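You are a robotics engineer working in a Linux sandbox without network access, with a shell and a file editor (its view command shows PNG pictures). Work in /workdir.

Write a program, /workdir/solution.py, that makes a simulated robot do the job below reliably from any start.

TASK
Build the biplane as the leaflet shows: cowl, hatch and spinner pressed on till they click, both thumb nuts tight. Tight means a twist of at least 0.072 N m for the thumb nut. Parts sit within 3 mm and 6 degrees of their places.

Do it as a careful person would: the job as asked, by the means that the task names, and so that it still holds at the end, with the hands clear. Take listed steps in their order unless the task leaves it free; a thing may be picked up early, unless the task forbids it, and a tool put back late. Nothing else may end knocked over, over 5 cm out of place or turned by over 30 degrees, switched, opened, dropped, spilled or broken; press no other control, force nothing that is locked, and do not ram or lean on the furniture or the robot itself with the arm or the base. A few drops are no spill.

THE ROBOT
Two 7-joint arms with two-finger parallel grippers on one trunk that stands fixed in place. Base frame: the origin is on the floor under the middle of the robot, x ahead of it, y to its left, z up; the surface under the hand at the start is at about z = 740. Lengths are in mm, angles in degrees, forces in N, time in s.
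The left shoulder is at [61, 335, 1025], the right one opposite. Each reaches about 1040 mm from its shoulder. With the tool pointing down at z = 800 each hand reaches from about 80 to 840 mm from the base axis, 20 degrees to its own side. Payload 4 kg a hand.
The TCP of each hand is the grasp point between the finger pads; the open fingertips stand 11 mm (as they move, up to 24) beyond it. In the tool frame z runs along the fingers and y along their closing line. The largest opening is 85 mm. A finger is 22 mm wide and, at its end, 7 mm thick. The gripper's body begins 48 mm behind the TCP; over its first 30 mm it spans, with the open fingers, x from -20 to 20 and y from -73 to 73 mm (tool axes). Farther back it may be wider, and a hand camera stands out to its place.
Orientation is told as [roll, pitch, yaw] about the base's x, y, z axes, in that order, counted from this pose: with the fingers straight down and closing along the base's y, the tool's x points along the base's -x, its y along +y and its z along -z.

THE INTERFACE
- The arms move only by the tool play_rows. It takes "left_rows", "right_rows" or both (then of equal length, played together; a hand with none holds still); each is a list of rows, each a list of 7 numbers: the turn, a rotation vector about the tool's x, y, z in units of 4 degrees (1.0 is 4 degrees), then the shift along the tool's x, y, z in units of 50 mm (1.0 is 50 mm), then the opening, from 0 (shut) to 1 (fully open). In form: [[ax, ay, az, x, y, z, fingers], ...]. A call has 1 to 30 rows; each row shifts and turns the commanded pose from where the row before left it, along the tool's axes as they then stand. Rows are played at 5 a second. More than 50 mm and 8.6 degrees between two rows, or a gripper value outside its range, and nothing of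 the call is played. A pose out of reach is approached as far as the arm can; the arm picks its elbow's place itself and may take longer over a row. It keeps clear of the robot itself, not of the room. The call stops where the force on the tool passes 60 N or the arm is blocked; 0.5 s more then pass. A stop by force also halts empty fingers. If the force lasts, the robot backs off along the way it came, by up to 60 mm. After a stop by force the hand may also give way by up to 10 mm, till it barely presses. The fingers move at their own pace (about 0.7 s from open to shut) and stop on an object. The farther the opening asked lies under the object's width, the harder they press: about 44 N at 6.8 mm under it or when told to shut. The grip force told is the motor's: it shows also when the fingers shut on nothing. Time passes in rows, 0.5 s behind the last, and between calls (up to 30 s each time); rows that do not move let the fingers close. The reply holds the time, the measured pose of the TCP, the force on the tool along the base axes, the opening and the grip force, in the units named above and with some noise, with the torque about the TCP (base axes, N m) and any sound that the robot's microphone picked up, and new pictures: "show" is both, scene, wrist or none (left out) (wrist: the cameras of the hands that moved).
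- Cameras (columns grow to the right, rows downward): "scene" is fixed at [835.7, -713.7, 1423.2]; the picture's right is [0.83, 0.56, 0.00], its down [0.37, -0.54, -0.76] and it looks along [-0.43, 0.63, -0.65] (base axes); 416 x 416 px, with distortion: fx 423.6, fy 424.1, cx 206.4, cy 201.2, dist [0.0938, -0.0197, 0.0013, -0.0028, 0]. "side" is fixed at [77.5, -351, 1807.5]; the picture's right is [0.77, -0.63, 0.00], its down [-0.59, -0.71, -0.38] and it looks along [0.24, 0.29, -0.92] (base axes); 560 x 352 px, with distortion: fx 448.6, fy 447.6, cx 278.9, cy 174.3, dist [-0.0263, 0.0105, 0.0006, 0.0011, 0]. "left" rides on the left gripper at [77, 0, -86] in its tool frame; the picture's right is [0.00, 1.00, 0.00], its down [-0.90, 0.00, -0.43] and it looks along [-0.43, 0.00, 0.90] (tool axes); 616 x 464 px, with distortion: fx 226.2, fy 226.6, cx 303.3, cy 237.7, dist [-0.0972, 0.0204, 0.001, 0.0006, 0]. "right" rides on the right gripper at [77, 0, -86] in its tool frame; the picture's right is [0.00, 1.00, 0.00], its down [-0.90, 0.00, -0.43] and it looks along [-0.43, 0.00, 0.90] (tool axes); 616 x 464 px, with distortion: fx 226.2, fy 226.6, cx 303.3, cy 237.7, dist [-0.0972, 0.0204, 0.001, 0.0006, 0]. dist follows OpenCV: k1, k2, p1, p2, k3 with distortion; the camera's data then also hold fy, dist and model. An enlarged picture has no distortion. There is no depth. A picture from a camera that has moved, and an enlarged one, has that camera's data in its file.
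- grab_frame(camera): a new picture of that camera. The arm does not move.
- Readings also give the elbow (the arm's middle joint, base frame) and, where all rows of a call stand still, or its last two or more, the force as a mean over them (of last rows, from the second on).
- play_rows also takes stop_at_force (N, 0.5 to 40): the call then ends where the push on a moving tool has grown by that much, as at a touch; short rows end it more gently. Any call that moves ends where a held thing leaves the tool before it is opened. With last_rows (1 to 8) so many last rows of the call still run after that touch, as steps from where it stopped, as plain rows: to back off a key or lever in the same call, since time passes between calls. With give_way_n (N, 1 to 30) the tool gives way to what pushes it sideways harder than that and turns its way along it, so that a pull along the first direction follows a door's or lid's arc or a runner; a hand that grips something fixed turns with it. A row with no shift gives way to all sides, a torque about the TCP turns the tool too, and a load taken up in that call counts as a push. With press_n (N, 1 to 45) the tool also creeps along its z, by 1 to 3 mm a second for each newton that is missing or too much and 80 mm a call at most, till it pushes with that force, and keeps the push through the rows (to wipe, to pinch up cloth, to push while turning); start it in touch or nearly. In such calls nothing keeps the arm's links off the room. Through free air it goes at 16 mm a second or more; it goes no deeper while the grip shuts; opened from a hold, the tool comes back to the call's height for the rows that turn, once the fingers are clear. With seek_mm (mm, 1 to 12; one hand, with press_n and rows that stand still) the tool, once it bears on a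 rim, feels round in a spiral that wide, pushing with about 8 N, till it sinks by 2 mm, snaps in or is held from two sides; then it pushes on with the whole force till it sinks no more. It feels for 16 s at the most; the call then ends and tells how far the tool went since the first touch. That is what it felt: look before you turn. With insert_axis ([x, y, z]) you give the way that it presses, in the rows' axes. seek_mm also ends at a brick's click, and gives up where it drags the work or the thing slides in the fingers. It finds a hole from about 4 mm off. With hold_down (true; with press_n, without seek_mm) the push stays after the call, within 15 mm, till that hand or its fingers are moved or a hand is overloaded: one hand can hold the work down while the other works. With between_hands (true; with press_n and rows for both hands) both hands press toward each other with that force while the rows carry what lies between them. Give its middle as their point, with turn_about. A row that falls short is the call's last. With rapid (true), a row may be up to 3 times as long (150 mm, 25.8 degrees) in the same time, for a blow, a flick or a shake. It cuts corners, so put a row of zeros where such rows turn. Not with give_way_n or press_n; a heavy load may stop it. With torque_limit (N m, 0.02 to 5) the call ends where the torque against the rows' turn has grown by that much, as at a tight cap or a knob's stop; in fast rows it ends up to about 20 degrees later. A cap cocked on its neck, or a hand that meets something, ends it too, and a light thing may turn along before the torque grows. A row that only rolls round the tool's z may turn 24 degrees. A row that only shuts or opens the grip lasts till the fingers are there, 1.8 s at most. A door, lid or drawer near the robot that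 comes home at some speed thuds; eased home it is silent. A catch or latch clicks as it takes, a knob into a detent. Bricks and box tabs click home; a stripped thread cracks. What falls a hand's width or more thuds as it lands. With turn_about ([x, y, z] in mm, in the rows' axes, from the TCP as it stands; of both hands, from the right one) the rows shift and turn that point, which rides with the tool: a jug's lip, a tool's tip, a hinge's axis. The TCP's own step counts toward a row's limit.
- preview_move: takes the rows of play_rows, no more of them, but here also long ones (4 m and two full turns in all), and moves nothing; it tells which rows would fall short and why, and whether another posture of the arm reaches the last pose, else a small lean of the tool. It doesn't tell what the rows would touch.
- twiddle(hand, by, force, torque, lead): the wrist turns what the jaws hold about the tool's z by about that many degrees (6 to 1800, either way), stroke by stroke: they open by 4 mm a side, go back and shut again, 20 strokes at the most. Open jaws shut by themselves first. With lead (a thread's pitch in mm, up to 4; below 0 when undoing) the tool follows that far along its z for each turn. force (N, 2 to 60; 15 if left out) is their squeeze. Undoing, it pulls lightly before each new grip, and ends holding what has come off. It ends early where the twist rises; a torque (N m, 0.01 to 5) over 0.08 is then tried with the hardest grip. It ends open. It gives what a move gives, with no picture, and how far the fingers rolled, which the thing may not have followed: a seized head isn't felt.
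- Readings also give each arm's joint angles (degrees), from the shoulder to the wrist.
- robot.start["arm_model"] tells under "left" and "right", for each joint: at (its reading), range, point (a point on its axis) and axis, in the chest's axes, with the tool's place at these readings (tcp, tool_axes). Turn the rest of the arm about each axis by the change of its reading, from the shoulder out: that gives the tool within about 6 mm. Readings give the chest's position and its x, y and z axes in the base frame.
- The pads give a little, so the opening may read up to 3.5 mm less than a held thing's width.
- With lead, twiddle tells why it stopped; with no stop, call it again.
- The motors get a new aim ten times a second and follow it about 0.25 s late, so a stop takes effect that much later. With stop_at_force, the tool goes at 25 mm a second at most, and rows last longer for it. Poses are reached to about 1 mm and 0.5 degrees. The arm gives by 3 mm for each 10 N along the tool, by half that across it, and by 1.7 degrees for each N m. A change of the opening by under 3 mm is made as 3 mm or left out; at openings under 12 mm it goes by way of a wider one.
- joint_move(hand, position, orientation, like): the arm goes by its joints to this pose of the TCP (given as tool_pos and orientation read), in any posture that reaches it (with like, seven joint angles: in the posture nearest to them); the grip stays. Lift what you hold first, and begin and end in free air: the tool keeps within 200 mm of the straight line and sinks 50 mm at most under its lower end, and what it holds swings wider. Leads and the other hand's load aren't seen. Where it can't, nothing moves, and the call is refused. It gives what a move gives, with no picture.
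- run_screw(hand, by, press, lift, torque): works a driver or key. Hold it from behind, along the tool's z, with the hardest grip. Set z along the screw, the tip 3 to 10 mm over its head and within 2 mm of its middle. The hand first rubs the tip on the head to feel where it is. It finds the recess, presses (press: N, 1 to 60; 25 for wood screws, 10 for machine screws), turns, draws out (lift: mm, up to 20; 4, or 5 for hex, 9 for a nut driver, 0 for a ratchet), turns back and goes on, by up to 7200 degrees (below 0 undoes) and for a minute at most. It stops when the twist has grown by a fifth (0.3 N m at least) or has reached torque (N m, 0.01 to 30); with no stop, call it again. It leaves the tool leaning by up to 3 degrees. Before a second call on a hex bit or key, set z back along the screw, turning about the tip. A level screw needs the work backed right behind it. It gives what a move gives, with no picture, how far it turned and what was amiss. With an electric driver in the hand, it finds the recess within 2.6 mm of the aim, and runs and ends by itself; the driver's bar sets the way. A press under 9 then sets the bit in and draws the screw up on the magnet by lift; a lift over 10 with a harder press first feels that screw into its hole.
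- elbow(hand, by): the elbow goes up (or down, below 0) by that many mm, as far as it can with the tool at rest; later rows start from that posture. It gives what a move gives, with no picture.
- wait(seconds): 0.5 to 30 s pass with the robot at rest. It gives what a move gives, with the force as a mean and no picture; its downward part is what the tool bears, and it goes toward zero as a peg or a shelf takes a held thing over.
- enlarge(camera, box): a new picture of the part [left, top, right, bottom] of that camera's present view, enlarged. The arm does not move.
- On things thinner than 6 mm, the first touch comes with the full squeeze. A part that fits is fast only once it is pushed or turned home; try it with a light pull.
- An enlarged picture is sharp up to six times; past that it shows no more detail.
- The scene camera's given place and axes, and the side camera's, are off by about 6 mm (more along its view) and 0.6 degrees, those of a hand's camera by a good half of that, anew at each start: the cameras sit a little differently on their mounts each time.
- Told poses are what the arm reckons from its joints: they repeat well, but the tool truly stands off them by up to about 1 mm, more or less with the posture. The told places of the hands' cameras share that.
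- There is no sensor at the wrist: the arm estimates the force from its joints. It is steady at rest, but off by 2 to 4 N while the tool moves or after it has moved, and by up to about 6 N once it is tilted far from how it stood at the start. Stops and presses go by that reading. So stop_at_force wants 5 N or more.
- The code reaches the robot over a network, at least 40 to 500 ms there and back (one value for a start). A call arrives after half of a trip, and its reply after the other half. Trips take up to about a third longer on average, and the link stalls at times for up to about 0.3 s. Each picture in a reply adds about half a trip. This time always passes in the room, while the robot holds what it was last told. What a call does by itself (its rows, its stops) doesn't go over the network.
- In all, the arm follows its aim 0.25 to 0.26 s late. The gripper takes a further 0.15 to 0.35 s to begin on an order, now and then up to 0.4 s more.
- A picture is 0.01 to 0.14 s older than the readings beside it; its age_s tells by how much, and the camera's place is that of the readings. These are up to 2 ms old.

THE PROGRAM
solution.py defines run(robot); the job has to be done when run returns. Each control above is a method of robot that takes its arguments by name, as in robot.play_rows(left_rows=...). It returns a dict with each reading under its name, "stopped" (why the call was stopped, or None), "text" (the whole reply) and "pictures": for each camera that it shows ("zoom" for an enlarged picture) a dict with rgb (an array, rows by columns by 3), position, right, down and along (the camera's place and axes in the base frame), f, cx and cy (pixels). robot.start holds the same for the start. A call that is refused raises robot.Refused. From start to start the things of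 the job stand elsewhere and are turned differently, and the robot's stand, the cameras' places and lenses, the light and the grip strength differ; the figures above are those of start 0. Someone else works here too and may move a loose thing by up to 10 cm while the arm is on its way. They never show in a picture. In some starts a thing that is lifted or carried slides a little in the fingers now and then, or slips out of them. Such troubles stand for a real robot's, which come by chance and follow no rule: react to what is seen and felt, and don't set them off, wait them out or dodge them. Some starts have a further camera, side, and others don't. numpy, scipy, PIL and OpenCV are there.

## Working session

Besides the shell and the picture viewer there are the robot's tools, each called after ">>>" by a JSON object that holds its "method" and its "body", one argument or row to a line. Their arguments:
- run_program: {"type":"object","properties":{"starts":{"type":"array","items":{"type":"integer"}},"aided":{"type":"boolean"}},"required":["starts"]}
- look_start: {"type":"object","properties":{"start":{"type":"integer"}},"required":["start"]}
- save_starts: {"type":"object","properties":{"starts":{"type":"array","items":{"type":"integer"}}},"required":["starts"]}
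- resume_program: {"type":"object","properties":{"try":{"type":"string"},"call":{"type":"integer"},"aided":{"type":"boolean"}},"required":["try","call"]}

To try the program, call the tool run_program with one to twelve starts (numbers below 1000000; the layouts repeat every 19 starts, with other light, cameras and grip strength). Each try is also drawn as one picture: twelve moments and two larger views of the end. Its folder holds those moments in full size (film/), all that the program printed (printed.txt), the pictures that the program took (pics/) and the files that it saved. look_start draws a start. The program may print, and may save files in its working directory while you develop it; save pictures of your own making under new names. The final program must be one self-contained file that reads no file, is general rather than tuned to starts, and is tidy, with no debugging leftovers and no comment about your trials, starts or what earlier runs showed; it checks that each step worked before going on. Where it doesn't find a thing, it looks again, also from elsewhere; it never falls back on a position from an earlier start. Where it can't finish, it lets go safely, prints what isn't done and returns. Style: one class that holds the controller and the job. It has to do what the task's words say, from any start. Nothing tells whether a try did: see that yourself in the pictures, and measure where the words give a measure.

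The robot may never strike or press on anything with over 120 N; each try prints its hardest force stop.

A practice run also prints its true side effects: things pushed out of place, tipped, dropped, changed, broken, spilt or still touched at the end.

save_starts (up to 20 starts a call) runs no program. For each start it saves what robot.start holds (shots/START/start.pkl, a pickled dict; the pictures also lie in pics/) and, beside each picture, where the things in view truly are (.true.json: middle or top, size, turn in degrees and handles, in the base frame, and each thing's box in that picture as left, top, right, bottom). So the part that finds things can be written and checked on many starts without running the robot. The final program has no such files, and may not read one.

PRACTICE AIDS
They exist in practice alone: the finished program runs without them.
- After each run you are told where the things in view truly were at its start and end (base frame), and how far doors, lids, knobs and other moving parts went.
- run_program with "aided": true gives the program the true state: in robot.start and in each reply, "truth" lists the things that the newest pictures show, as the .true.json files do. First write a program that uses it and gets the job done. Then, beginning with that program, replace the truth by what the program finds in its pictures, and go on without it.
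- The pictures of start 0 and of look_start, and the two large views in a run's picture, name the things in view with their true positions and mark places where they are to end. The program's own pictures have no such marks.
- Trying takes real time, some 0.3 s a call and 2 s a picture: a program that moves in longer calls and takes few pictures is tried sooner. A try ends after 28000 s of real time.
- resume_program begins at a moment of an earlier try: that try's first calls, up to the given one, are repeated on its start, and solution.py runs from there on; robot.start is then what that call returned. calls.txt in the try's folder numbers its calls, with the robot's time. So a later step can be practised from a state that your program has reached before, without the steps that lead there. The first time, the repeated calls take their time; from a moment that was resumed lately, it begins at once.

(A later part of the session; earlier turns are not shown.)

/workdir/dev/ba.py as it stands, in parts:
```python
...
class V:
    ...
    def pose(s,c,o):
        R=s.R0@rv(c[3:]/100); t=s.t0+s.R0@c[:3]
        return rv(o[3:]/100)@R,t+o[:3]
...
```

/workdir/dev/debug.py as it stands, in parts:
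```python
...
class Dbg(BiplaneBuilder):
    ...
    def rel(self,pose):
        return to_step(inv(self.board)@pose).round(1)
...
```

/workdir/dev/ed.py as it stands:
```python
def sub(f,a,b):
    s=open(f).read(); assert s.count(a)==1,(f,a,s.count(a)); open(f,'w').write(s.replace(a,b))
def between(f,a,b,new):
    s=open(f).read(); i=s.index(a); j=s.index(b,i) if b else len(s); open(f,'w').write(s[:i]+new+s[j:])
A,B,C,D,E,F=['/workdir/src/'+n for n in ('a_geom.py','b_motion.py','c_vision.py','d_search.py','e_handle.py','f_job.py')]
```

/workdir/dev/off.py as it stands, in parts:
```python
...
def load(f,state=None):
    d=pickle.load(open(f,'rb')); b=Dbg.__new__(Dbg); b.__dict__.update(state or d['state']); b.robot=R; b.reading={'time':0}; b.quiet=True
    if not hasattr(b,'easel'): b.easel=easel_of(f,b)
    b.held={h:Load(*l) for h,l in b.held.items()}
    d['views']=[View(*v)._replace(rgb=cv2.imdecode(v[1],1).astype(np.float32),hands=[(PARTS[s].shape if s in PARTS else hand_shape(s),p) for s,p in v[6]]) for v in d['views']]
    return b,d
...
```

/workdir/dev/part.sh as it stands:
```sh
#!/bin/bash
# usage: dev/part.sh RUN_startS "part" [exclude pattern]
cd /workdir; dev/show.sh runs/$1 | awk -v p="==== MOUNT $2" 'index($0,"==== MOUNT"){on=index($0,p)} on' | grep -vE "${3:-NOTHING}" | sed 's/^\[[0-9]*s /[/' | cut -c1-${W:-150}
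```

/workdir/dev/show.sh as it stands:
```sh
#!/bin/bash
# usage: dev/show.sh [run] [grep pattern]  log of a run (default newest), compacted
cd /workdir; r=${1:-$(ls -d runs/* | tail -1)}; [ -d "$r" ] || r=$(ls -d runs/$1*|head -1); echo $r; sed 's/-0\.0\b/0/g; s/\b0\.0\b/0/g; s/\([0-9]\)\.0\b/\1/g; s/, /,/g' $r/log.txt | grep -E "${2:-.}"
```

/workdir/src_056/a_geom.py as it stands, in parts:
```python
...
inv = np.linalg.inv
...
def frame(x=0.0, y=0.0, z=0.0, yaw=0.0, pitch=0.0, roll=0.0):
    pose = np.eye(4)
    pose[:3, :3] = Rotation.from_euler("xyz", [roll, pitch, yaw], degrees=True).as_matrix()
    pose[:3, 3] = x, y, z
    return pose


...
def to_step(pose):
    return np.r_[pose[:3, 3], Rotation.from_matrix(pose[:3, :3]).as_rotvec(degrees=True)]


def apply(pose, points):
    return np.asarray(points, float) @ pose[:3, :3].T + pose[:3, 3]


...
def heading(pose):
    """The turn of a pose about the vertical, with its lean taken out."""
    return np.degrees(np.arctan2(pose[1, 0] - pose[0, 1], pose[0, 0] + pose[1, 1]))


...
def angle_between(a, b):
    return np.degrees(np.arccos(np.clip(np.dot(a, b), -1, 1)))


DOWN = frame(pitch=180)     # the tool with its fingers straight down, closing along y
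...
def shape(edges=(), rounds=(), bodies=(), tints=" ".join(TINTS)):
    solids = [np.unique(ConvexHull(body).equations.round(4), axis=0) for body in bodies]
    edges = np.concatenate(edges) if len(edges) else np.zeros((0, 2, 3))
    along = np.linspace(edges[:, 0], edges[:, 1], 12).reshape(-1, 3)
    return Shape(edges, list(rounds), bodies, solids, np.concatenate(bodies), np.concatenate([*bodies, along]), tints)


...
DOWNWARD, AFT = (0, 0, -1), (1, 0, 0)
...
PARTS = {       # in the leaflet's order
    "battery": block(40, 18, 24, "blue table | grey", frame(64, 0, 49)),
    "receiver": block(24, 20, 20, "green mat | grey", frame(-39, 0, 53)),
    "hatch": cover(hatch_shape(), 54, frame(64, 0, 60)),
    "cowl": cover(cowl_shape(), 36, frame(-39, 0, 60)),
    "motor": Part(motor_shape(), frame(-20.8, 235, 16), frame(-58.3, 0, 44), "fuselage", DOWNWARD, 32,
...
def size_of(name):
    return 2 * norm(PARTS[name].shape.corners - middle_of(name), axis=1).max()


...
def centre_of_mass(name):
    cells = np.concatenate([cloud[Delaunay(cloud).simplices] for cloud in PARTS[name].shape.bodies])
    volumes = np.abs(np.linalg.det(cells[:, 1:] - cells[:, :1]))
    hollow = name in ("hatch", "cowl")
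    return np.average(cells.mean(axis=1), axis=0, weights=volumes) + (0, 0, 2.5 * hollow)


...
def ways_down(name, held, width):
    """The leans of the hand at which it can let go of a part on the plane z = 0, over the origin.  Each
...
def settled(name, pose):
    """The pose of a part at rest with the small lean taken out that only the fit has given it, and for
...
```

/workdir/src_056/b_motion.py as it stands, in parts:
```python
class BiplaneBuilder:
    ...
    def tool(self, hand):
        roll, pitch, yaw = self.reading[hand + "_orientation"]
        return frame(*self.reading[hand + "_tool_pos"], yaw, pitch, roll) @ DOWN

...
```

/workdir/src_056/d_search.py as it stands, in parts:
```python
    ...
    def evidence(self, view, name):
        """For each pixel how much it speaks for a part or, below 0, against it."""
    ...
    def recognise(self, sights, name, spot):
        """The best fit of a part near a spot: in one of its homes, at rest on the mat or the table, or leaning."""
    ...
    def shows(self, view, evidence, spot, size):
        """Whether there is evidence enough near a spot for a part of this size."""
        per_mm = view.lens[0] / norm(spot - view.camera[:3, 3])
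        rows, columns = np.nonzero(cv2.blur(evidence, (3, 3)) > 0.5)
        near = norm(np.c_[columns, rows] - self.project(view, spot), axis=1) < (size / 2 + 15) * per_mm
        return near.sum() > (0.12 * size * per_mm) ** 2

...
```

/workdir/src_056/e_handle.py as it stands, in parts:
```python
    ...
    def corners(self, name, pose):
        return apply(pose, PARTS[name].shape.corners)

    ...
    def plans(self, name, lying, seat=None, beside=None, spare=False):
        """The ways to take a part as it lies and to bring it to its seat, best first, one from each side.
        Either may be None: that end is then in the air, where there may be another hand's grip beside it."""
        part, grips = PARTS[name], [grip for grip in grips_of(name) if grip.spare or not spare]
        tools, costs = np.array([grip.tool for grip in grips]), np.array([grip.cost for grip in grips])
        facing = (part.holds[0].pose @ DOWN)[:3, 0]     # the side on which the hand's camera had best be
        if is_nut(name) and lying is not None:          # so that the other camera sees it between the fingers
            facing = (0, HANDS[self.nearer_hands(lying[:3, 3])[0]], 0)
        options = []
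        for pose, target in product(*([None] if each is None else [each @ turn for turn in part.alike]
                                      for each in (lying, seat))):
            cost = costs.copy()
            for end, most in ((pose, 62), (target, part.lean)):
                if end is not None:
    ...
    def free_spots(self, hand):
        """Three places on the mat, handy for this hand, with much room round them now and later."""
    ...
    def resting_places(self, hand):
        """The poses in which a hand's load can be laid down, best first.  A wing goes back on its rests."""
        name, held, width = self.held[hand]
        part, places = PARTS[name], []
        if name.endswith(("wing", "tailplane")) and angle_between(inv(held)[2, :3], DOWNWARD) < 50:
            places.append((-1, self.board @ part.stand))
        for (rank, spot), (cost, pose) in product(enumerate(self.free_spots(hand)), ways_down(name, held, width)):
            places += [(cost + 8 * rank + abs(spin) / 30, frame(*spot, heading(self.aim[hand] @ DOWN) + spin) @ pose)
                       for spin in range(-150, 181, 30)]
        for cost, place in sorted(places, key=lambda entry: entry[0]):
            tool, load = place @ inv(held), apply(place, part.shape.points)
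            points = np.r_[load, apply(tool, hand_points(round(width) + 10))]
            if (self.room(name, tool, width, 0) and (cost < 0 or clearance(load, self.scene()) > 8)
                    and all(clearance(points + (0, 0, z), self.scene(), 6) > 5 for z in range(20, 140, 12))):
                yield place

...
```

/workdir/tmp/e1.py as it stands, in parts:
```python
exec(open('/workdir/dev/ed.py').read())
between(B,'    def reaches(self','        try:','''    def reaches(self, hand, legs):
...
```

```bash
cd /workdir && cat src/d_search.py
```

```text
    # ------------------------------------------------------------------- finding parts that lie loose

    def ground(self, points):
        """The height of the mat or the table under points."""
        return self.board[2, 3] + TABLE_Z * (beyond_mat(apply(inv(self.board), points)) > 0)

    def landing(self, start, way):
        """The point on a falling line that is just over the first thing it meets."""
        for height in range(136, 0, -8):
            point = start + np.multiply(way, min(0, self.board[2, 3] + height - start[2]) / way[2])
            if clearance([point - (0, 0, 8)], self.scene(), 1) < 0:
                break
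        return point

    def nearer_hands(self, point, name=None):
        """The hands, the one on a point's side first; for a part that goes far to one side, the one on that."""
        seat = middle_at(name, PARTS[name].seat)[1] if name else 0
        side = seat if abs(seat) > 50 else point[1] - self.board[1, 3] / 2
        return sorted(HANDS, key=lambda hand: -HANDS[hand] * side)

    def rays(self, view, pixels):
        """The directions of pixels in their camera's frame, one unit deep."""
        fx, fy, cx, cy, distortion = view.lens
        matrix = np.array([[fx, 0, cx], [0, fy, cy], [0, 0, 1]])
        flat = cv2.undistortPoints(np.array(pixels, float).reshape(-1, 1, 2), matrix, distortion)[:, 0]
        return np.c_[flat, np.ones(len(flat))]

    def tints(self, view):
        """For each pixel the nearest of the TINTS, or "bare" for the table and the board with its lettering
        and its wooden rim.  The mat and the table are the measure of the light."""
        logs = np.log(cv2.GaussianBlur(view.rgb, (0, 0), 0.6) + 4)
        colours, size = logs[..., ::2] - logs[..., 1:2], logs.shape[1::-1]
        rows, columns = np.mgrid[2:size[1]:4, 2:size[0]:4]
        eye = inv(self.board) @ self.eye(view)
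        rays = self.rays(view, np.dstack([columns, rows])).reshape(*rows.shape, 3) @ eye[:3, :3].T
        on_mat, on_table = (cv2.resize(eye[:3, 3] + rays * (z - eye[2, 3]) / np.minimum(rays[..., 2:], -0.1), size)
                            for z in (0, TABLE_Z))
        outside = beyond_mat(on_mat)
        free = (outside < 25) & (self.silhouettes(view, self.scene() + view.hands, 2) == 0)
        free |= not free.any()
        cast = np.median((colours - np.where(outside[..., None] < 0, TINTS["mat"], TINTS["table"]))[free], axis=0)
        tints = np.array(list(TINTS))[norm(colours[:, :, None] - cast - list(TINTS.values()), axis=3).argmin(axis=2)]
        pale = logs[..., 1] > np.median(logs[free, 1]) - 0.15
        lettering = (np.abs(on_mat[..., :2] - (-134, 318)) < (12, 84)).all(axis=2) & pale
        rim = (outside > -3) & (beyond_mat(on_table) < 3)
        return np.where((tints == "mat") & (outside < 14) | (tints == "table") & (outside > -8)
                        | (tints == "wood") & (rim | lettering) | (tints == "grey") & lettering, "bare", tints)

    def evidence(self, view, name):
        """For each pixel how much it speaks for a part or, below 0, against it."""
        tints, (sought, _, further) = self.tints(view), PARTS[name].shape.tints.partition("|")
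        free = self.silhouettes(view, view.hands, 2) == 0
        top = cv2.morphologyEx(((tints == "bare") & free).astype(np.uint8), cv2.MORPH_OPEN, np.ones((9, 9), np.uint8))
        if top.any():
            cv2.fillConvexPoly(top, cv2.convexHull(cv2.findNonZero(top)), 1)
        weights = np.where((tints == "bare") & ("mat" not in sought), -1, -0.4)
        for tint in (sought + further).split():
            known = self.silhouettes(view, [thing for thing in self.scene() if tint in thing[0].tints.split()], 1.5)
            weights = np.where(tints == tint, (1 - known) * top * (1 if tint in sought else 0.4), weights)
        return (weights * free).astype(np.float32)

    def candidates(self, view, name):
        """The places that a picture from high above suggests for a part, the likeliest first."""
        eye, found, mask = self.eye(view), [], (self.evidence(view, name) == 1).astype(np.uint8)
        for operation in (cv2.MORPH_OPEN, cv2.MORPH_CLOSE):
            mask = cv2.morphologyEx(mask, operation, cv2.getStructuringElement(cv2.MORPH_ELLIPSE, (3, 3)))
        for outline in cv2.findContours(mask, cv2.RETR_EXTERNAL, cv2.CHAIN_APPROX_NONE)[0]:
            centre, radius = cv2.minEnclosingCircle(outline)
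            rays = self.rays(view, [centre, np.add(centre, (radius, 0)), np.add(centre, (0, radius))]) @ eye[:3, :3].T
            if radius < 2 or rays[:, 2].max() > -0.2:
                continue
            spot = self.landing(eye[:3, 3], rays[0])
            points = rays * (spot - eye[:3, 3])[2] / rays[:, 2:]
            size = 2 * norm(points[1:] - points[0], axis=1).min() / size_of(name)
            outside = max(beyond_mat(apply(inv(self.board), spot)), 0)
            if 0.35 < size < 1.6 and outside < 160:
                found.append((abs(np.log(size)) + outside / 100, spot))
        return [spot for _, spot in sorted(found, key=lambda entry: entry[0])]

    def matches(self, sights, name, turns, spot, reach):
        """For each of these turns the pose within reach of a spot in which a part's silhouettes cover most of
        the evidence in the (view, evidence) sights.  Gives the merits and the poses, best first."""
        size, half = size_of(name), 32
        bodies = [body - middle_of(name) for body in PARTS[name].shape.bodies]
        corners, breaks = np.concatenate(bodies), np.cumsum([len(body) for body in bodies])[:-1]
        steps, height = np.linspace(-reach, reach, 29), spot[2] - self.ground(spot)
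        heights = np.linspace(max(0, height - 45), height + 25 + size / 3, 28)
        places = np.stack(np.meshgrid(spot[0] + steps, spot[1] + steps, heights), axis=-1).reshape(-1, 3)
        slack, heights = heights[1] - heights[0], places[:, 2].copy()
        places[:, 2] += self.ground(places)
        windows, found, astray = [], [], 150 * (norm(places - spot, axis=1) / size) ** 2
        for view, evidence in sights:
            centre, scale = self.project(view, spot), 48 * norm(spot - view.camera[:3, 3]) / size / view.lens[0]
            cells = np.rint((self.project(view, places) - centre) * scale).astype(int)
            margin = min(np.abs(cells).max(), 70)
            warp = np.c_[np.eye(2) * scale, half + margin - centre * scale]
            smooth = cv2.GaussianBlur(evidence, (0, 0), 0.5 / scale)
            window = cv2.warpAffine(smooth, warp, (2 * (half + margin) + 1,) * 2)
            windows.append((view, centre, scale, window, np.clip(cells + margin, 0, 2 * margin) @ (1, 2 * margin + 1)))
        for turn in turns:
            points = corners @ turn.T
            afloat = heights + points[:, 2].min()
            merit = -np.maximum(afloat, -30 * (afloat + slack)) - astray
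            for view, centre, scale, window, cells in windows:
                outline = np.zeros((4 * half + 2,) * 2, np.float32)
                pixels = (self.project(view, spot + points) - centre) * scale + half + 0.25
                for body in np.split(np.rint(pixels * 32).astype(np.int32), breaks):
                    cv2.fillConvexPoly(outline, cv2.convexHull(body), 1, shift=4)
                outline = cv2.resize(outline, None, fx=0.5, fy=0.5, interpolation=cv2.INTER_AREA)
                merit += cv2.matchTemplate(window, outline, cv2.TM_CCORR).ravel()[cells]
            pose = frame(*places[merit.argmax()])
            pose[:3, :3] = turn
            found.append((merit.max(), pose @ frame(*-middle_of(name))))
        return [pose for _, pose in sorted(found, key=lambda entry: -entry[0])]

    @staticmethod
    def distinct(name, poses, count):
        """The first few poses that are turned differently."""
        chosen = []
        for pose in poses[:400]:
            if len(chosen) < count and all(turn_between(name, pose, known) > 20 for known in chosen):
                chosen.append(pose)
        return chosen

    def homes(self, name):
        """The poses of a part on its stand, where the propeller can turn, and on the plane."""
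        part = PARTS[name]
        rolls = () if part.stand is None else range(-45, 46, 9) if name == "propeller" else (0,)
        return [self.board @ part.stand @ frame(roll=roll) for roll in rolls] + [self.plane @ part.seat]

    def homes_at(self, name, spot):
        return [pose for pose in self.homes(name) if norm(spot - middle_at(name, pose)) < 25]

    def recognise(self, sights, name, spot):
        """The best fit of a part near a spot: in one of its homes, at rest on the mat or the table, or leaning."""
        views, size = [view for view, _ in sights], size_of(name)
        play = np.clip(size / 25, 1.2, 3)

        def judge(pose, *spreads):
            """The fit to all pictures, scored in each by itself: they may disagree by a millimetre."""
            middle = frame(*middle_at(name, pose))
            for spread in spreads:
                pose = self.fit(views, name, pose, spread, middle).pose
            apart = [self.fit([view], name, pose, (0.6, 0.6, 0.3, 0.3, 0.3, 0.6), middle) for view in views]
            return Fit(pose, np.mean([fit.score for fit in apart]), np.mean([fit.support for fit in apart]))

        def best():
            return max(fits, key=lambda fit: fit.support, default=Fit(None))

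        def possible(fit):
            points = apply(fit.pose, PARTS[name].shape.points)
            astray = norm(middle_at(name, fit.pose) - middle_at(name, self.homes(name)[-1]))
            in_seat = astray < max(15, PARTS[name].depth)
            return in_seat or clearance(points, self.scene() + [(GROUND, raised(self.board, 1.5))], 0) > -4

        def leaning(guesses):
            judged = (judge(guess, (play, play, play, 6, 6, 6), (1, 1, 1, 3, 3, 3)) for guess in guesses)
            return [Fit(fit.pose, fit.score - 0.04, fit.support * 0.92) for fit in filter(possible, judged)]

        fits = [judge(pose, (6, 6, 1, 2, 1, 4), (2, 2, 1, 2, 1, 2)) for pose in self.homes_at(name, spot)]
        sights = [sight for sight in sights if self.shows(*sight, spot, size)]
        if best().score > 0.9 or not sights:
            return best()
        yaws = np.array([frame(yaw=yaw)[:3, :3] for yaw in range(0, 360, 6)])
        resting = [yaws @ posture[:3, :3] for posture in postures(name)]
        for reach in (size / 2 + 15, size / 2):
            spot = middle_at(name, self.matches(sights, name, np.concatenate(resting)[::2], spot, reach)[0])
        for turns in resting:
            for guess in self.distinct(name, self.matches(sights, name, turns, spot, size / 4), 4):
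                afloat = self.corners(name, guess)[:, 2].min() - self.ground(middle_at(name, guess))
                fits += filter(possible, [judge(raised(guess, -afloat), (play, play, 0.5, 0.6, 0.6, 5))])
        for turns in resting + [Rotation.random(120, 0).as_matrix()] if best().score < 0.8 else ():
            for count, spread in ((14, 22), (30, 7), (30, 3)):
                jolts = np.random.default_rng(0).normal(0, spread, (count, len(turns), 3))
                turns = Rotation.from_rotvec(jolts.reshape(-1, 3), True).as_matrix() @ np.tile(turns, (count, 1, 1))
                guesses = self.distinct(name, self.matches(sights, name, turns, spot, size / 3), 5)
                turns = np.array(guesses)[:, :3, :3]
            fits += leaning(guesses)
        if is_flat(name) and best().score > 0.5:
            middle = frame(*middle_of(name))
            flips = (np.diag(signs) for signs in ((1, 1, 1, 1), (1, -1, -1, 1), (-1, 1, -1, 1), (-1, -1, 1, 1)))
            fits += leaning([best().pose @ middle @ flip @ inv(middle) for flip in flips])
        if name == "upper wing":
            fits = [fit for fit in fits if self.lettered(views, fit.pose) == (fit.pose[2, 2] > 0)]
        return best()

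    def lettered(self, views, pose):
        """Whether the upper wing shows its lettering, by which alone its top differs from its underside."""
        shares = [0.0]
        for view in views:
            rgb, seen = self.plan_view(view, pose @ frame(z=4), np.arange(-6, 17), np.r_[-90:-35, 35:90])
            redness = np.log((rgb[seen, 0] + 4) / (rgb[seen, 1] + 4))
            shares += [np.ptp(np.percentile(redness, (30, 90)))] if seen.any() else []
        return max(shares) > 0.06

    def shows(self, view, evidence, spot, size):
        """Whether there is evidence enough near a spot for a part of this size."""
        per_mm = view.lens[0] / norm(spot - view.camera[:3, 3])
        rows, columns = np.nonzero(cv2.blur(evidence, (3, 3)) > 0.5)
        near = norm(np.c_[columns, rows] - self.project(view, spot), axis=1) < (size / 2 + 15) * per_mm
        return near.sum() > (0.12 * size * per_mm) ** 2

    def look_round(self, spot, size):
        """Pictures of a spot from one side after another."""
        used = []
        for hand, turn in product(self.nearer_hands(spot), (0, 90, 180, 45, 135, -45, 225, -90)):
            yaw = self.bearing(hand, frame(*spot)) + HANDS[hand] * (turn + 20)
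            tool = self.viewpoint(hand, spot, max(305, 1.2 * size), yaw, 0, 26)
            blind = hidden(spot[None] + (0, 0, 4), self.planned_view(hand, tool).camera[:3, 3], self.scene()[:2])
            if (all(abs(wrap(yaw - each)) > 60 for each in used) and not blind[0]
                    and clearance(apply(tool, hand_points(FULL_OPENING)), self.scene()) >= 20):
                self.park(self.other(hand))
                self.opening[hand] = FULL_OPENING
                if self.travel(hand, tool):
                    self.wait()
                    used.append(yaw)
                    yield self.look(hand, [spot], 0.4 * size + 16)

    def examine(self, name, spot):
        """Looks at a spot till two sides show something like a part there, and takes note of it if it is one."""
        sights, size = [], size_of(name)
        for count, view in enumerate(self.look_round(spot, size), 1):
            sight = view, self.evidence(view, name)
            if self.homes_at(name, spot) or self.shows(*sight, spot, size):
                sights.append(sight)
            if len(sights) == 2 or count == 2 + 2 * len(sights):
                break
        fit = self.recognise(sights, name, spot) if sights else Fit(None)
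        if fit.score >= GOOD_FIT + 0.05:
            self.poses[name] = settled(name, fit.pose)
        return name in self.poses

    def lose(self, name):
        self.lost[name] = middle_at(name, self.poses.pop(name))

    def missing(self):
        return [name for name in PARTS if name not in self.poses]

    def search(self, wanted):
        """Unless a part's place is known: looks where it was, and over the board, till those of all parts are."""
        for name in self.missing():
            if name in self.lost:
                self.examine(name, self.lost.pop(name))
        if wanted in self.poses:
            return True
        tried = []
        lookouts = (30, 210, 0), (20, 230, 180), (30, 60, 60), (30, 330, 270)
        for (x, y, yaw), hand in product(lookouts, ("right", "left")):
            if not self.missing():
                break
            side = HANDS[hand]
            self.park(self.other(hand))
            self.opening[hand] = FULL_OPENING
            if not self.travel(hand, self.viewpoint(hand, apply(self.board, (x, side * y, 0)), 400, side * yaw)):
                continue
            self.wait()
            view = self.look(hand)
            self.find_easel(view)
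            for name in self.missing():
                for spot in self.candidates(view, name)[:3]:
                    if sum(name == each and norm(spot - place) < 15 for each, place in tried) < 2:
                        if self.examine(name, spot):
                            break
                        tried.append((name, spot))
        spots = {tuple(middle_at(wanted, pose).round()) for pose in self.homes(wanted)}
        return wanted in self.poses or any(self.examine(wanted, np.array(spot)) for spot in spots)
```

```bash
cd /workdir && cat dev/t33.py dev/off.py; ls runs/056_start257/*.pkl | tail -30; grep -n "tailplane" src/a_geom.py | head
```

```text
exec(open('/workdir/dev/off.py').read())
b,d=load('/workdir/runs/054_start224/f134_Rmotor.pkl'); b.tried=[]
s=[(v,b.evidence(v,'motor')) for v in d['views']]
f=b.recognise(s,'motor',d['spot']); print(f.score,b.rel(f.pose))
"""offline helpers: load a saved fit"""
import os; os.environ["OMP_NUM_THREADS"]=os.environ["OPENBLAS_NUM_THREADS"]="1"
import sys,pickle,glob,os
sys.path.insert(0,'/workdir')
src=''.join(open(f).read() for f in sorted(glob.glob('/workdir/src/*.py')))+open('/workdir/dev/debug.py').read()
exec(compile(src,'sol','exec'))
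class R: n=0
def load(f,state=None):
    d=pickle.load(open(f,'rb')); b=Dbg.__new__(Dbg); b.__dict__.update(state or d['state']); b.robot=R; b.reading={'time':0}; b.quiet=True
    if not hasattr(b,'easel'): b.easel=easel_of(f,b)
    b.held={h:Load(*l) for h,l in b.held.items()}
    d['views']=[View(*v)._replace(rgb=cv2.imdecode(v[1],1).astype(np.float32),hands=[(PARTS[s].shape if s in PARTS else hand_shape(s),p) for s,p in v[6]]) for v in d['views']]
    return b,d
def ortho(b,v,pose,x0,x1,y0,y1,res=0.1,grid=5):
    xs,ys=np.arange(x0,x1,res),np.arange(y0,y1,res)
    g=np.stack([*np.meshgrid(xs,ys),np.zeros((len(ys),len(xs)))],-1)
    px=b.project(v,apply(pose,g)).astype(np.float32)
    im=cv2.remap(v.rgb,px,None,cv2.INTER_CUBIC); im=np.ascontiguousarray((255*(np.clip(im,0,255)/255)**.75).astype(np.uint8)[:,:,::-1])
    if grid:
      for x in np.arange(np.ceil(x0/grid)*grid,x1,grid):
        cv2.putText(im,f'{x:g}',(int((x-x0)/res)-8,10),0,.35,(255,255,0),1)
        for y in np.arange(np.ceil(y0/grid)*grid,y1,grid): cv2.circle(im,(int(round((x-x0)/res)),int(round((y-y0)/res))),1,(255,255,0),-1)
      for y in np.arange(np.ceil(y0/grid)*grid,y1,grid): cv2.putText(im,f'{y:g}',(0,int((y-y0)/res)+4),0,.35,(255,255,0),1)
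    return im

_easels={}
def easel_of(f,b):
    d=os.path.dirname(f)
    if d not in _easels:
        _easels[d]=b.board@frame(230,15,-12)
        for g in sorted(glob.glob(d+'/f*_search.pkl'))[:2]:
            c,e=load(g); c.find_easel(e['views'][0]); _easels[d]=c.easel
    return _easels[d]
runs/056_start257/f216_easel.pkl
runs/056_start257/f217_easel.pkl
runs/056_start257/f218_search.pkl
runs/056_start257/f219_easel.pkl
runs/056_start257/f220_easel.pkl
runs/056_start257/f221_easel.pkl
runs/056_start257/f222_easel.pkl
runs/056_start257/f223_search.pkl
runs/056_start257/f224_easel.pkl
runs/056_start257/f225_easel.pkl
runs/056_start257/f226_easel.pkl
runs/056_start257/f227_easel.pkl
runs/056_start257/f228_search.pkl
runs/056_start257/f229_Rtailplane.pkl
runs/056_start257/f230_easel.pkl
runs/056_start257/f231_easel.pkl
runs/056_start257/f232_easel.pkl
runs/056_start257/f233_easel.pkl
runs/056_start257/f234_search.pkl
runs/056_start257/f235_Rtailplane.pkl
runs/056_start257/state_155.pkl
runs/056_start257/state_189.pkl
runs/056_start257/state_228.pkl
runs/056_start257/state_295.pkl
runs/056_start257/state_325.pkl
runs/056_start257/state_361.pkl
runs/056_start257/state_411.pkl
runs/056_start257/state_63.pkl
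runs/056_start257/state_884.pkl
runs/056_start257/wide.pkl
323:def tailplane_shape():
491:    "tailplane": Part(tailplane_shape(), frame(70.5, 305, 12), frame(148, 0, 60), "fuselage", DOWNWARD, 8,
494:    "fin": Part(fin_shape(), frame(163.2, 178.6, 11), frame(166.3, 0, 66), "tailplane", DOWNWARD, 12,
513:    return name.endswith(("wing", "tailplane", "fin", "strut"))
```

```bash
cd /workdir && W=190 dev/part.sh 056_start258 "right nut" | head -70
```

```text
[c713] ==== MOUNT right nut
[c713] NO PLAN right nut 0.2s
[c720] PLAN right nut right grip [4,0,4,0,-135,0] gap 16 from [-179,-326.3,1.3,-25.4,178.2,0] lean 45 to None 0.8s
[c723] fit196 right nut 0.86 doubt 0.13 d [0.4,0.7,0,0,0,0.2]
[c726] fingers right 0 -> 17.3 22.8
[c727] LAY DOWN right nut
[c739] push stopped left [0.3,-0.3,-5.2] dF [-2,-1,0] w 17.3
[c739] RELEASE right nut at [-41.8,-245.8,13,-68.7,87,52.6] awk 105
[c740] fingers right 27.3 -> 27.5 0
[c750] rec197 right nut 0.89 [-44,-248.6,9.1,-59.9,75,59.7] awk 90 1.4s
[c750] NO PLAN right nut 0.0s
[c751] PLAN right nut right grip [4,0,8,0,-90,0] gap 16 from [-44,-248.6,9,-59.8,74.9,59.8] lean 0 to None 0.1s
[c754] fit198 right nut 0.82 doubt 0.18 d [0.3,0.5,0,0,0,-0.4]
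[c757] fingers right 0 -> 17.6 22.8
[c758] LAY DOWN right nut
[c764] push stopped left [-1,0.4,-3.8] dF [1,0,0] w 17.6
[c764] RELEASE right nut at [-40.2,-245.9,5.8,-40.1,50.4,69] awk 60
[c765] fingers right 27.6 -> 27.5 0
[c775] rec199 right nut 0.92 [-42.8,-242.3,9.3,-61.8,74,61.6] awk 90 1.3s
[c775] NO PLAN right nut 0.0s
[c776] PLAN right nut right grip [4,0,8,0,-90,0] gap 16 from [-42.8,-242.3,9.2,-61.7,73.8,61.7] lean 0 to None 0.1s
[c779] fit200 right nut 0.80 doubt 0.18 d [0,0.5,0,0,0,0]
[c782] fingers right 0 -> 17.3 23.4
[c783] LAY DOWN right nut
[c789] push stopped left [-0.7,0.2,-4.1] dF [1,0,-1] w 17.3
[c789] RELEASE right nut at [-40.3,-245.7,6.1,-41.5,49.5,71.9] awk 60
[c790] fingers right 27.3 -> 27.2 0.1
[c800] rec201 right nut 0.91 [-41.5,-242.3,9.3,-63.3,73.2,63] awk 90 1.3s
[c800] NO PLAN right nut 0.0s
[c801] PLAN right nut right grip [4,0,9,-143,0,110] gap 16 from [-41.5,-242.3,9.3,-63.1,73,63.1] lean 15 to None 0.1s
[c804] fit202 right nut 0.90 doubt 0.15 d [-0.4,-0.6,0,0,0,0.2]
[c807] fingers right 0 -> 17.6 22.9
[c808] LAY DOWN right nut
[c814] push stopped left [-0.6,0,-3.9] dF [2,-1,0] w 17.6
[c814] RELEASE right nut at [-40.3,-245.6,6.4,-42.6,49.2,73.7] awk 60
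[c815] fingers right 27.6 -> 27.5 0.1
[c824] rec203 right nut 0.89 [-40.8,-241.8,9.2,-64.5,72.5,64.3] awk 90 1.3s
[c824] NO PLAN right nut 0.0s
[c825] PLAN right nut right grip [4,0,9,-143,0,110] gap 16 from [-40.8,-241.8,9.1,-64.3,72.3,64.3] lean 15 to None 0.1s
[c828] fit204 right nut 0.93 doubt 0.20 d [0.2,-0.5,0,0,0,-0.3]
[c831] fingers right 0 -> 17.3 23.1
[c832] LAY DOWN right nut
[c838] push stopped left [-0.3,0.5,-4.2] dF [0,0,0] w 17.3
[c838] RELEASE right nut at [-40.4,-246.1,7,-43.3,48.6,74.8] awk 60
[c839] fingers right 27.3 -> 27.5 0.1
[c848] rec205 right nut 0.86 [-40,-241.7,9.1,-64.3,72.6,64.1] awk 90 1.2s
[c848] NO PLAN right nut 0.0s
[c848] !! TROUBLE right nut ValueError('matmul: Input operand 1 has a mismatch in its core dimension 0,with gufunc signature (n?,k),(k,m?)->(n?,m?) (size 0 is different from 4)')
[c848] Traceback (most recent call last):
  File "solution.py",line 2400,in attempt
    try: return super().attempt(name)
                ~~~~~~~~~~~~~~~^^^^^^
  File "solution.py",line 2199,in attempt
    elif taken := self.take_up(name):
                  ~~~~~~~~~~~~^^^^^^
  File "solution.py",line 2166,in take_up
    taken = self.turn_over(name) if stubborn and awkwardness(name,lying[2,:3]) > 45 else None
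            ~~~~~~~~~~~~~~^^^^^^
  File "solution.py",line 1724,in turn_over
    choice = self.choose(name,(plan for plan in plans if any(self.takings(taker,name,plan.grip))),[giver])
  File "solution.py",line 2374,in choose
    t=time.process_time(); r=super().choose(name,plans,*a)
                             ~~~~~~~~~~~~~~^^^^^^^^^^^^^^^
  File "solution.py",line 1473,in choose
    while batch := list(islice(plans,8)):
                   ~~~~^^^^^^^^^^^^^^^^^^
  File "solution.py",line 1724,in <genexpr>
    choice = self.choose(name,(plan for plan in plans if any(self.takings(taker,name,plan.grip))),[giver])
                                                 ^^^^^
  File "solution.py",line 1428,in plans
```

```bash
cd /workdir && sed -n 395,600p src/a_geom.py
```

```text
TABLE_Z = -12
MAT_HEIGHT = 740.0 - TABLE_Z
# A little under the mat and the table, which the fingertips may brush.
GROUND = shape(bodies=[box(-151, 207, -410, 410, -40, -1.5), box(-900, 900, -900, 900, -60, TABLE_Z - 1.5)])
EASEL = shape([line([(0, -210, 5), (0, 210, 5), (148.5, 210, 262), (148.5, -210, 262)], True)],
              bodies=[prism([(0, 0), (0, 5), (148.5, 262), (300, 0)], 1, -210, 210)])


def beyond_mat(points):
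    """How far points in the board's frame lie outside the mat; below 0 on it."""
    return np.maximum(np.abs(points[..., 0] - 27) - 178, np.abs(points[..., 1]) - 410)


# A pair of opposite faces for the pads.  pose: their middle, with y along the closing line; width: how
# far apart they are; face: half their size in x and z; reach: how far past it the fingertips may go;
# offset: where in x the pads had best have their middle.
Hold = namedtuple("Hold", "pose width face reach offset", defaults=(0,))
# tool: the tool's pose in the part's frame; cost: what speaks against this grip; spare: whether it is on
# another hold than the best.
Grip = namedtuple("Grip", "tool width cost spare", defaults=(0, False))


def grips_on(hold):
    """The grips on a hold from every side, with the fingers slid along it and drawn back."""
    spots = np.array(list(product(np.linspace(-1, 1, 15), (0,), np.linspace(-1, 1, 15))))
    spots *= hold.face[0], 0, hold.face[1]
    for flip, lean, slide, back in product((0, 180), range(0, 360, 15), (0, -5, 5, -10, 10), range(0, 16, 2)):
        tips = frame(hold.offset, yaw=flip, pitch=lean) @ frame(slide, 0, back - hold.reach)
        x, _, z = apply(inv(tips), spots).T
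        under = (np.abs(x) <= 11) & (z >= 0) & (z <= 37)
        if under.mean() >= min(0.45, 10 / hold.face[0] / hold.face[1]) and z[under].max() >= 3.5:
            yield Grip(hold.pose @ tips @ DOWN @ frame(z=-fingertip(hold.width)), hold.width, 1.2 * abs(slide) + back)


# stand: where the kit presents the part (None: it lies loose); seat: its place on the plane; onto: the
# thing that takes it; way, depth: the direction in which it goes in, and how far; holds: the first is
# the best to mount it by; alike: the turns after which it is the same; aside: the step from before its
# seat to where it does not hide that; short: how far short of its seat a light push may leave it;
# beyond: how far past its seat that push aims (below 0 where the plane tips before a touch is felt);
# click: the most force to click it on, in N; lean: how far the hand may lean to put it on.
Part = namedtuple("Part", "shape stand seat onto way depth holds alike aside short beyond click lean",
                  defaults=((0, 0, 0), 2.2, 4, 0, 62))
DOWNWARD, AFT = (0, 0, -1), (1, 0, 0)
PITCH, THREAD = 0.8, 4.6    # of the studs, and how far a nut is screwed down them
ONE_WAY, TWO_WAYS, TWO_SIDES = [np.eye(4)], [np.eye(4), frame(yaw=180)], [np.eye(4), frame(roll=180)]


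def block(length, width, height, tints, seat):
    holds = [Hold(frame(z=height / 2), width, (length / 2, height / 2), height / 2 - 3),
             Hold(frame(z=height / 2, yaw=90), length, (width / 2, height / 2), height / 2 - 3),
             Hold(frame(z=height / 2, roll=90), height, (length / 2, width / 2), width / 2 - 3)]
    return Part(block_shape(length, width, height, tints), None, seat, "fuselage", DOWNWARD, 63 - seat[2, 3],
                holds, TWO_WAYS)


def cover(body, length, seat):
    holds = [Hold(frame(z=5.5), 38, (length / 2, 5), 3), Hold(frame(z=8, yaw=90), length, (17, 8), 5)]
    return Part(body, None, seat, "fuselage", DOWNWARD, 14, holds, TWO_WAYS, short=2.9, click=24, lean=32)


def chord_holds(middle, yaw, apart):
    """The holds across a wing: at its middle, and so far to either side that two hands have room."""
    return [Hold(frame(*middle, yaw) @ frame(aside), 58, (20, 2), 6.2) for aside in (0, -apart, apart)]


def lower_wing(side, stand):
    return Part(lower_wing_shape(side), stand, frame(0, 19 * side, 25.7), "fuselage", (0, -side, 0), 16.5,
                chord_holds((5, 68 * side, 2), -90 * side, 32), ONE_WAY, (-45, 10 * side, 45), short=1.8, beyond=9)


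def strut(side):
    return Part(strut_shape(), frame(97, 135 * side, 8), frame(0, 108 * side, 33),
                "left wing" if side > 0 else "right wing", DOWNWARD, 7,
                [Hold(frame(z=55), 4, (9, 20), 13), Hold(frame(z=34, yaw=90), 18, (2, 17), 6)], TWO_WAYS,
                (40, 0, 15), beyond=-1)


def thumb_nut(side):
    return Part(nut_shape(), None, frame(0, 24 * side, 120), "upper wing", DOWNWARD, 8.5,
                [Hold(frame(z=8), 17.5, (1, 5), 4)], [frame(yaw=yaw) for yaw in range(0, 360, 30)], (30, 0, 0),
                short=THREAD + 0.8, beyond=0, lean=1)


PARTS = {       # in the leaflet's order
    "battery": block(40, 18, 24, "blue table | grey", frame(64, 0, 49)),
    "receiver": block(24, 20, 20, "green mat | grey", frame(-39, 0, 53)),
    "hatch": cover(hatch_shape(), 54, frame(64, 0, 60)),
    "cowl": cover(cowl_shape(), 36, frame(-39, 0, 60)),
    "motor": Part(motor_shape(), frame(-20.8, 235, 16), frame(-58.3, 0, 44), "fuselage", DOWNWARD, 32,
                  [Hold(frame(-16.5, roll=roll), 22, (7.5, 1), 6, -4.5) for roll in (0, 90)], TWO_SIDES, (32, 0, 20),
                  lean=32),
    "propeller": Part(propeller_shape(), frame(-14.8, 335, 30), frame(-87.3, 0, 44), "motor", AFT, 13,
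                      [Hold(frame(-4), 80, (1, 2), 7)], TWO_SIDES, short=3),
    "spinner": Part(spinner_shape(), frame(-52.2, -340, 30, pitch=-3.5), frame(-95.3, 0, 44), "motor", AFT, 5,
                    [Hold(frame(-3.75), 16, (3.75, 1), 6, -8.75)], [frame(roll=roll) for roll in range(0, 360, 30)],
                    short=3, click=19, lean=32),
    "tailplane": Part(tailplane_shape(), frame(70.5, 305, 12), frame(148, 0, 60), "fuselage", DOWNWARD, 8,
                      [Hold(frame(15, y, 2.5, 90), 42, (half, 2.5), 1.2, offset)
                       for y, half, offset in ((0, 11, 0), (0, 3, 0), (-7, 7, -8), (7, 7, 8))], ONE_WAY, (-42, 0, 12)),
    "fin": Part(fin_shape(), frame(163.2, 178.6, 11), frame(166.3, 0, 66), "tailplane", DOWNWARD, 12,
                [Hold(frame(5, 0, 25), 4, (12, 15), 7), Hold(frame(z=-5, yaw=90, pitch=90), 22, (4.5, 2), 2, 7.5),
                 Hold(frame(z=-2), 4, (10, 8), 5), Hold(frame(8.7, 0, 18.4, roll=90), 58.8, (5, 2), 2)], ONE_WAY),
    "left wing": lower_wing(1, frame(158.7, 239.3, 12)),
    "right wing": lower_wing(-1, frame(79, -239.2, 12)),
    "left strut": strut(1),
    "right strut": strut(-1),
    "upper wing": Part(upper_wing_shape(), frame(159, -240, 12), frame(0, 0, 112), "fuselage", DOWNWARD, 16.5,
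                       chord_holds((5, 0, 2), 90, 45), ONE_WAY, (-62, 35, 0)),
    "left nut": thumb_nut(1),
    "right nut": thumb_nut(-1),
}


def is_nut(name):
    return name.endswith("nut")


def is_flat(name):
    return name.endswith(("wing", "tailplane", "fin", "strut"))


def has_entered(name, short):
    """Whether a part that is so far short of its seat is well inside it.  Sideways the plane has more play."""
    return short < PARTS[name].depth - (5 if PARTS[name].way == DOWNWARD else 8)


def shape_of(what):
    return PARTS[what].shape if what in PARTS else {"fuselage": FUSELAGE, "easel": EASEL}[what]


def middle_of(name):
    corners = PARTS[name].shape.corners
    return (corners.min(axis=0) + corners.max(axis=0)) / 2


def middle_at(name, pose):
    return apply(pose, middle_of(name))


def size_of(name):
    return 2 * norm(PARTS[name].shape.corners - middle_of(name), axis=1).max()


def turn_between(name, a, b):
    """The least angle between two poses of a part."""
    cosine = max(np.trace((a @ turn)[:3, :3].T @ b[:3, :3]) - 1 for turn in PARTS[name].alike) / 2
    return np.degrees(np.arccos(np.clip(cosine, -1, 1)))


@lru_cache
def grips_of(name):
    """All grips on a part in which the fingers are clear of the rest of it."""
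    part, grips = PARTS[name], []
    for rank, hold in enumerate(part.holds):
        fingers = hand_points(round(hold.width) + 3)
        fingers = fingers[fingers[:, 2] > fingertip(hold.width) - 37]
        grips += [grip._replace(cost=grip.cost + 25 * (rank > 0), spare=rank > 0) for grip in grips_on(hold)
                  if clearance(apply(grip.tool, fingers), [(part.shape, np.eye(4))], 1) > 0.5]
    return grips


def awkwardness(name, up):
    """How far a part with this vertical in its frame lies from the right way up, in degrees; more if it lies
    on a face of its best hold."""
    ups = np.array([up @ turn[:3, :3] for turn in PARTS[name].alike])
    return np.min(angle_between(ups, (0, 0, 1)) + 60 * np.abs(ups @ PARTS[name].holds[0].pose[:3, 1]))


@lru_cache
def centre_of_mass(name):
    cells = np.concatenate([cloud[Delaunay(cloud).simplices] for cloud in PARTS[name].shape.bodies])
    volumes = np.abs(np.linalg.det(cells[:, 1:] - cells[:, :1]))
    hollow = name in ("hatch", "cowl")
    return np.average(cells.mean(axis=1), axis=0, weights=volumes) + (0, 0, 2.5 * hollow)


@lru_cache
def postures(name):
    """The poses in which a part can rest on the plane z = 0, with its centre of mass over the origin."""
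    centre = centre_of_mass(name)
    corners = PARTS[name].shape.corners - centre
    faces = ConvexHull(corners).equations
    jolts = ring((0, 0, -np.cos(0.3)), np.sin(0.3))
    normals, found = [], []
    for *normal, offset in sorted(faces, key=lambda face: -face[3] - 8 * np.abs(face[:3]).max()):
        pose = frame(z=-offset)
        pose[:3, :3] = Rotation.align_vectors([DOWNWARD], [normal])[0].as_matrix()
        stable = (corners @ pose[:3, :3].T @ jolts.T).max(axis=0).min() > -offset - 0.1
        if stable and all(angle_between(normal, known) > 25 for known in normals):
            normals += [turn[:3, :3] @ normal for turn in PARTS[name].alike]
            found.append(pose @ frame(*-centre))
    return found


def toppled(name, ups):
    """The verticals in a part's frame with which it comes to rest when it is let go with these."""
    corners = PARTS[name].shape.corners - centre_of_mass(name)
    for step in np.linspace(0.07, 0.01, 90):
        contacts = corners[(ups @ corners.T).argmin(axis=1)]
        levers = contacts - ups * (contacts * ups).sum(axis=1, keepdims=True)
        ups = ups + step * levers / (norm(levers, axis=1, keepdims=True) + 0.5)
        ups /= norm(ups, axis=1, keepdims=True)
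    return ups


def ways_down(name, held, width):
```

```bash
cd /workdir && cat > dev/t40.py <<'E'
exec(open('/workdir/dev/off.py').read())
b,d=load(glob.glob('/workdir/runs/056_start258/f201_*.pkl')[0]); b.tried=[]
name='right nut'
s=[(v,b.evidence(v,name)) for v in d['views']]
f=b.recognise(s,name,d['spot']); print(f.score,b.rel(f.pose))
b.poses[name]=settled(name,f.pose)
print(b.rel(b.poses[name]), b.poses[name][2,:3])
for plan in b.plans(name,b.poses[name]):
    ws=ways_down(name, inv(plan.grip.tool), plan.grip.width)
    i=np.argmin([c for c,_ in ws])
    lean = angle_between((plan.pose @ plan.grip.tool)[:3, 2], DOWNWARD)
    print(np.round(to_step(plan.grip.tool),0), 'lean %.0f'%lean,'axis %.0f'%angle_between(plan.grip.tool[:3,2],DOWNWARD),'gap',plan.gap,'cost',plan.grip.cost,'down',np.round([c for c,_ in ws]).astype(int),'tot %.0f'%(ws[i][0]+plan.grip.cost/2+lean/8-plan.gap), 'y.z %.2f'%(plan.pose@plan.grip.tool)[2,1])
print(PARTS[name].shape.corners.round(1)[[0,-1]], centre_of_mass(name))
E
python3 dev/t40.py 2>&1 | head -70; grep -n "def nut_shape" -A12 src/a_geom.py
```

```text
0.899472841318564 [ -41.5 -242.3    9.3  -63.3   73.2   63.1]
[ -41.5 -242.3    9.3  -63.2   73.    63.2] [-1.00000000e+00  1.60563697e-19  2.24414237e-16]
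[-20.   0.   8.   0.  90.   0.] lean 0 axis 90 gap 16 cost 0.0 down [ 98 105  96 160  79 225] tot 63 y.z 0.00
[-20.   0.   3.   0.  75.   0.] lean 15 axis 105 gap 16 cost 0.0 down [104 158  99 221  98 205] tot 84 y.z 0.00
[-20.   0.   3. 110.  -0. 143.] lean 15 axis 105 gap 16 cost 0.0 down [104  99 158  98 221  83] tot 68 y.z 0.00
[-19.   0.  -3.  90.  -0. 156.] lean 30 axis 120 gap 16 cost 2.0 down [157 105 219 101 198  99] tot 88 y.z 0.00
[-19.   0.  -3.   0.  60.   0.] lean 30 axis 120 gap 16 cost 2.0 down [157 219 105 198 101 198] tot 90 y.z 0.00
[-17.   0.  -9.  69.  -0. 166.] lean 45 axis 135 gap 16 cost 4.0 down [218 158 197 107 190 102] tot 94 y.z 0.00
[-17.   0.  -9.   0.  45.   0.] lean 45 axis 135 gap 16 cost 4.0 down [218 197 158 190 107 193] tot 98 y.z 0.00
[[ 8.7  1.1  4. ]
 [ 7.  -0.9  4. ]] [-2.37640766e-16 -3.87616584e-16  7.04766818e+00]
386:def nut_shape():
387-    knob, boss = turned([(4, 8.7), (13, 8.7)], 2), turned([(0, 7), (4, 7)], 2)
388-    rims = [circle((0, 0, z), radius) for z, radius in ((0, 3.4), (0, 7), (4, 7), (4, 8.5), (13, 8.5), (13, 2.6))]
389-    return shape(rims, [knob], [knob, boss], "grey wood")
390-
391-
392-WRIST = shape(bodies=[box(*limits) for limits in hand_boxes(0)[8:]])
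393-FUSELAGE = fuselage_shape()
394-STANDS = stands_shape()
395-TABLE_Z = -12
396-MAT_HEIGHT = 740.0 - TABLE_Z
397-# A little under the mat and the table, which the fingertips may brush.
398-GROUND = shape(bodies=[box(-151, 207, -410, 410, -40, -1.5), box(-900, 900, -900, 900, -60, TABLE_Z - 1.5)])
```

```bash
cd /workdir && cat > /tmp/e.py <<'E'
exec(open('/workdir/dev/ed.py').read())
sub(E,'''        tools, costs = np.array([grip.tool for grip in grips]), np.array([grip.cost for grip in grips])
''','''        tools, costs = np.reshape([grip.tool for grip in grips], (-1, 4, 4)), np.array([grip.cost for grip in grips])
''')
sub(E,'''        for (rank, spot), (cost, pose) in product(enumerate(self.free_spots(hand)), ways_down(name, held, width)):
            places += [(cost + 8 * rank + abs(spin) / 30, frame(*spot, heading(self.aim[hand] @ DOWN) + spin) @ pose)
                       for spin in range(-150, 181, 30)]
''','''        for (rank, spot), (cost, pose) in product(enumerate(self.free_spots(hand)), ways_down(name, held, width)):
            for spin in range(-150, 181, 30):
                place = frame(*spot, heading(self.aim[hand] @ DOWN) + spin) @ pose
                inward = place[1, 2] * np.sign(self.board[1, 3] - spot[1])     # to right it, a hand comes from its top
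                places.append((cost + 8 * rank + abs(spin) / 30 + 10 * (1 + inward), place))
''')
E
python3 /tmp/e.py
cat > dev/t41.py <<'E'
exec(open('/workdir/dev/off.py').read())
name='tailplane'
for f in sorted(glob.glob('/workdir/runs/056_start257/f*_Rtailplane.pkl'))[:4]:
    b,d=load(f); b.tried=[]
    s=[(v,b.evidence(v,name)) for v in d['views']]
    print(f[-22:],'spot',apply(inv(b.board),d['spot']).round(0),[b.shows(*x,d['spot'],size_of(name)) for x in s])
    fit=b.recognise(s,name,d['spot']); print(fit.score,None if fit.pose is None else b.rel(fit.pose))
E
python3 dev/t41.py; W=170 dev/part.sh 056_start257 "tailplane" | head -30; ls runs/056_start257/f15[0-9]*.jpg
```

```text
57/f152_Rtailplane.pkl spot [167.  49.   8.] [np.True_]
0.31714285714285717 [147.9 -14.2  12.6 163.4   6.7  28.1]
57/f158_Rtailplane.pkl spot [135.  -6.  64.] [np.True_]
0.39859649122807017 [152.  -15.5   6.9  -6.5 -30.4   7.7]
57/f164_Rtailplane.pkl spot [133.  11.  64.] [np.True_]
0.5080225988700564 [ 149.4  -13.9   10.9 -172.3  -15.1  -45.2]
57/f185_Rtailplane.pkl spot [134.  -9.  64.] [np.True_]
0.4540476190476191 [149.  -16.5  12.7 164.1  10.2  45.1]
[c411] ==== MOUNT tailplane
[c429] PLAN tailplane left grip [15,-10,4,-12,12,89] gap 16 from [70.5,305,12,0,0,0] lean 15 to [148.8,-0.7,60,0,0,0.3] 3.2s
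[c432] fit130 tailplane 0.97 doubt 0.06 d [-0.8,0.7,0.7,0.1,0,0.3]
[c435] fingers left 0 -> 42 26.9
[c437] carry tailplane [114,114,92] 0.2s
[c440] watch True [122,-166,199] [-0.3,-22,90.3]
[c443] fit131 fuselage 0.95 doubt 0.12 d [0.8,-0.8,0.5,0,0.1,-0.2]
[c443] fit132 fuselage 0.91 doubt 0.49 d [0.1,-0.7,-0.5,0.5,0.3,-0.3]
[c443] fit133 fuselage 0.90 doubt 0.47 d [-0.7,-0.1,-0.8,0.4,0.2,-0.1]
[c443] fit134 tailplane 0.98 doubt 0.07 d [-0.2,-0.4,-0.9,0.1,0.3,0.2]
   c444 play_rows {'stopped': 'stopped in row 2 (left hand): the held thing left the tool'}
[c445] !! TROUBLE tailplane RuntimeError('the tailplane slipped out of the fingers')
[c446] fingers left 6 -> 6 0
[c460] fit135 fuselage 0.85 doubt 0.11 d [1.7,-2.2,0.7,0.2,-0.1,0]
[c460] fit136 fuselage 0.84 doubt 0.10 d [0,0,0.1,0,0,0]
[c460] fit137 fuselage 0.84 doubt 0.11 d [0.1,-0.5,0.7,0.2,0,-0.1]
[c460] fit138 fuselage 0.84 doubt 0.11 d [0,0,0,0,0,0]
[c460] fit139 fuselage 0.79 doubt 0.11 d [0.2,-0.5,0.7,0.2,0,10]
[c460] fit140 fuselage 0.79 doubt 0.11 d [0,0,0,0,0,0]
[c460] fit141 fuselage 0.75 doubt 0.11 d [0,-0.5,0.8,0.2,0,-10.1]
[c460] fit142 fuselage 0.75 doubt 0.11 d [0,0,0,0,0,0]
[c460] fit143 fuselage 0.31 doubt 0.25 d [-2.5,-0.8,1,-0.2,0,7]
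[c460] fit144 fuselage 0.33 doubt 0.24 d [-0.5,-0.6,0.5,-0.2,-0.2,3]
[c460] fit145 fuselage 0.30 doubt 0.25 d [4.6,-0.9,-1,-0.1,0.1,-1.8]
[c460] fit146 fuselage 0.30 doubt 0.27 d [-0.5,0.8,-0.3,-0.3,-0.4,2.3]
[c460] PLANE [1.5,-2.3,0,0,0,0] True
[c503] fit147 easel 0.42 doubt 0.81 d [-14.6,-34,0,0,0.2,-1.4]
[c503] fit148 easel 1.00 doubt 0.34 d [-10.7,75.8,0.2,0.2,0.1,-1.2]
[c503] fit149 easel 1.00 doubt 0.34 d [-10.7,15.8,0.2,0.2,0.1,-1.2]
[c503] fit150 easel 1.00 doubt 0.34 d [-10.7,-44.2,0.2,0.2,0.1,-1.2]
runs/056_start257/f150_easel_0.jpg
runs/056_start257/f151_search_0.jpg
runs/056_start257/f152_Rtailplane_0.jpg
runs/056_start257/f153_easel_0.jpg
runs/056_start257/f154_easel_0.jpg
runs/056_start257/f155_easel_0.jpg
runs/056_start257/f156_easel_0.jpg
runs/056_start257/f157_search_0.jpg
runs/056_start257/f158_Rtailplane_0.jpg
runs/056_start257/f159_easel_0.jpg
```

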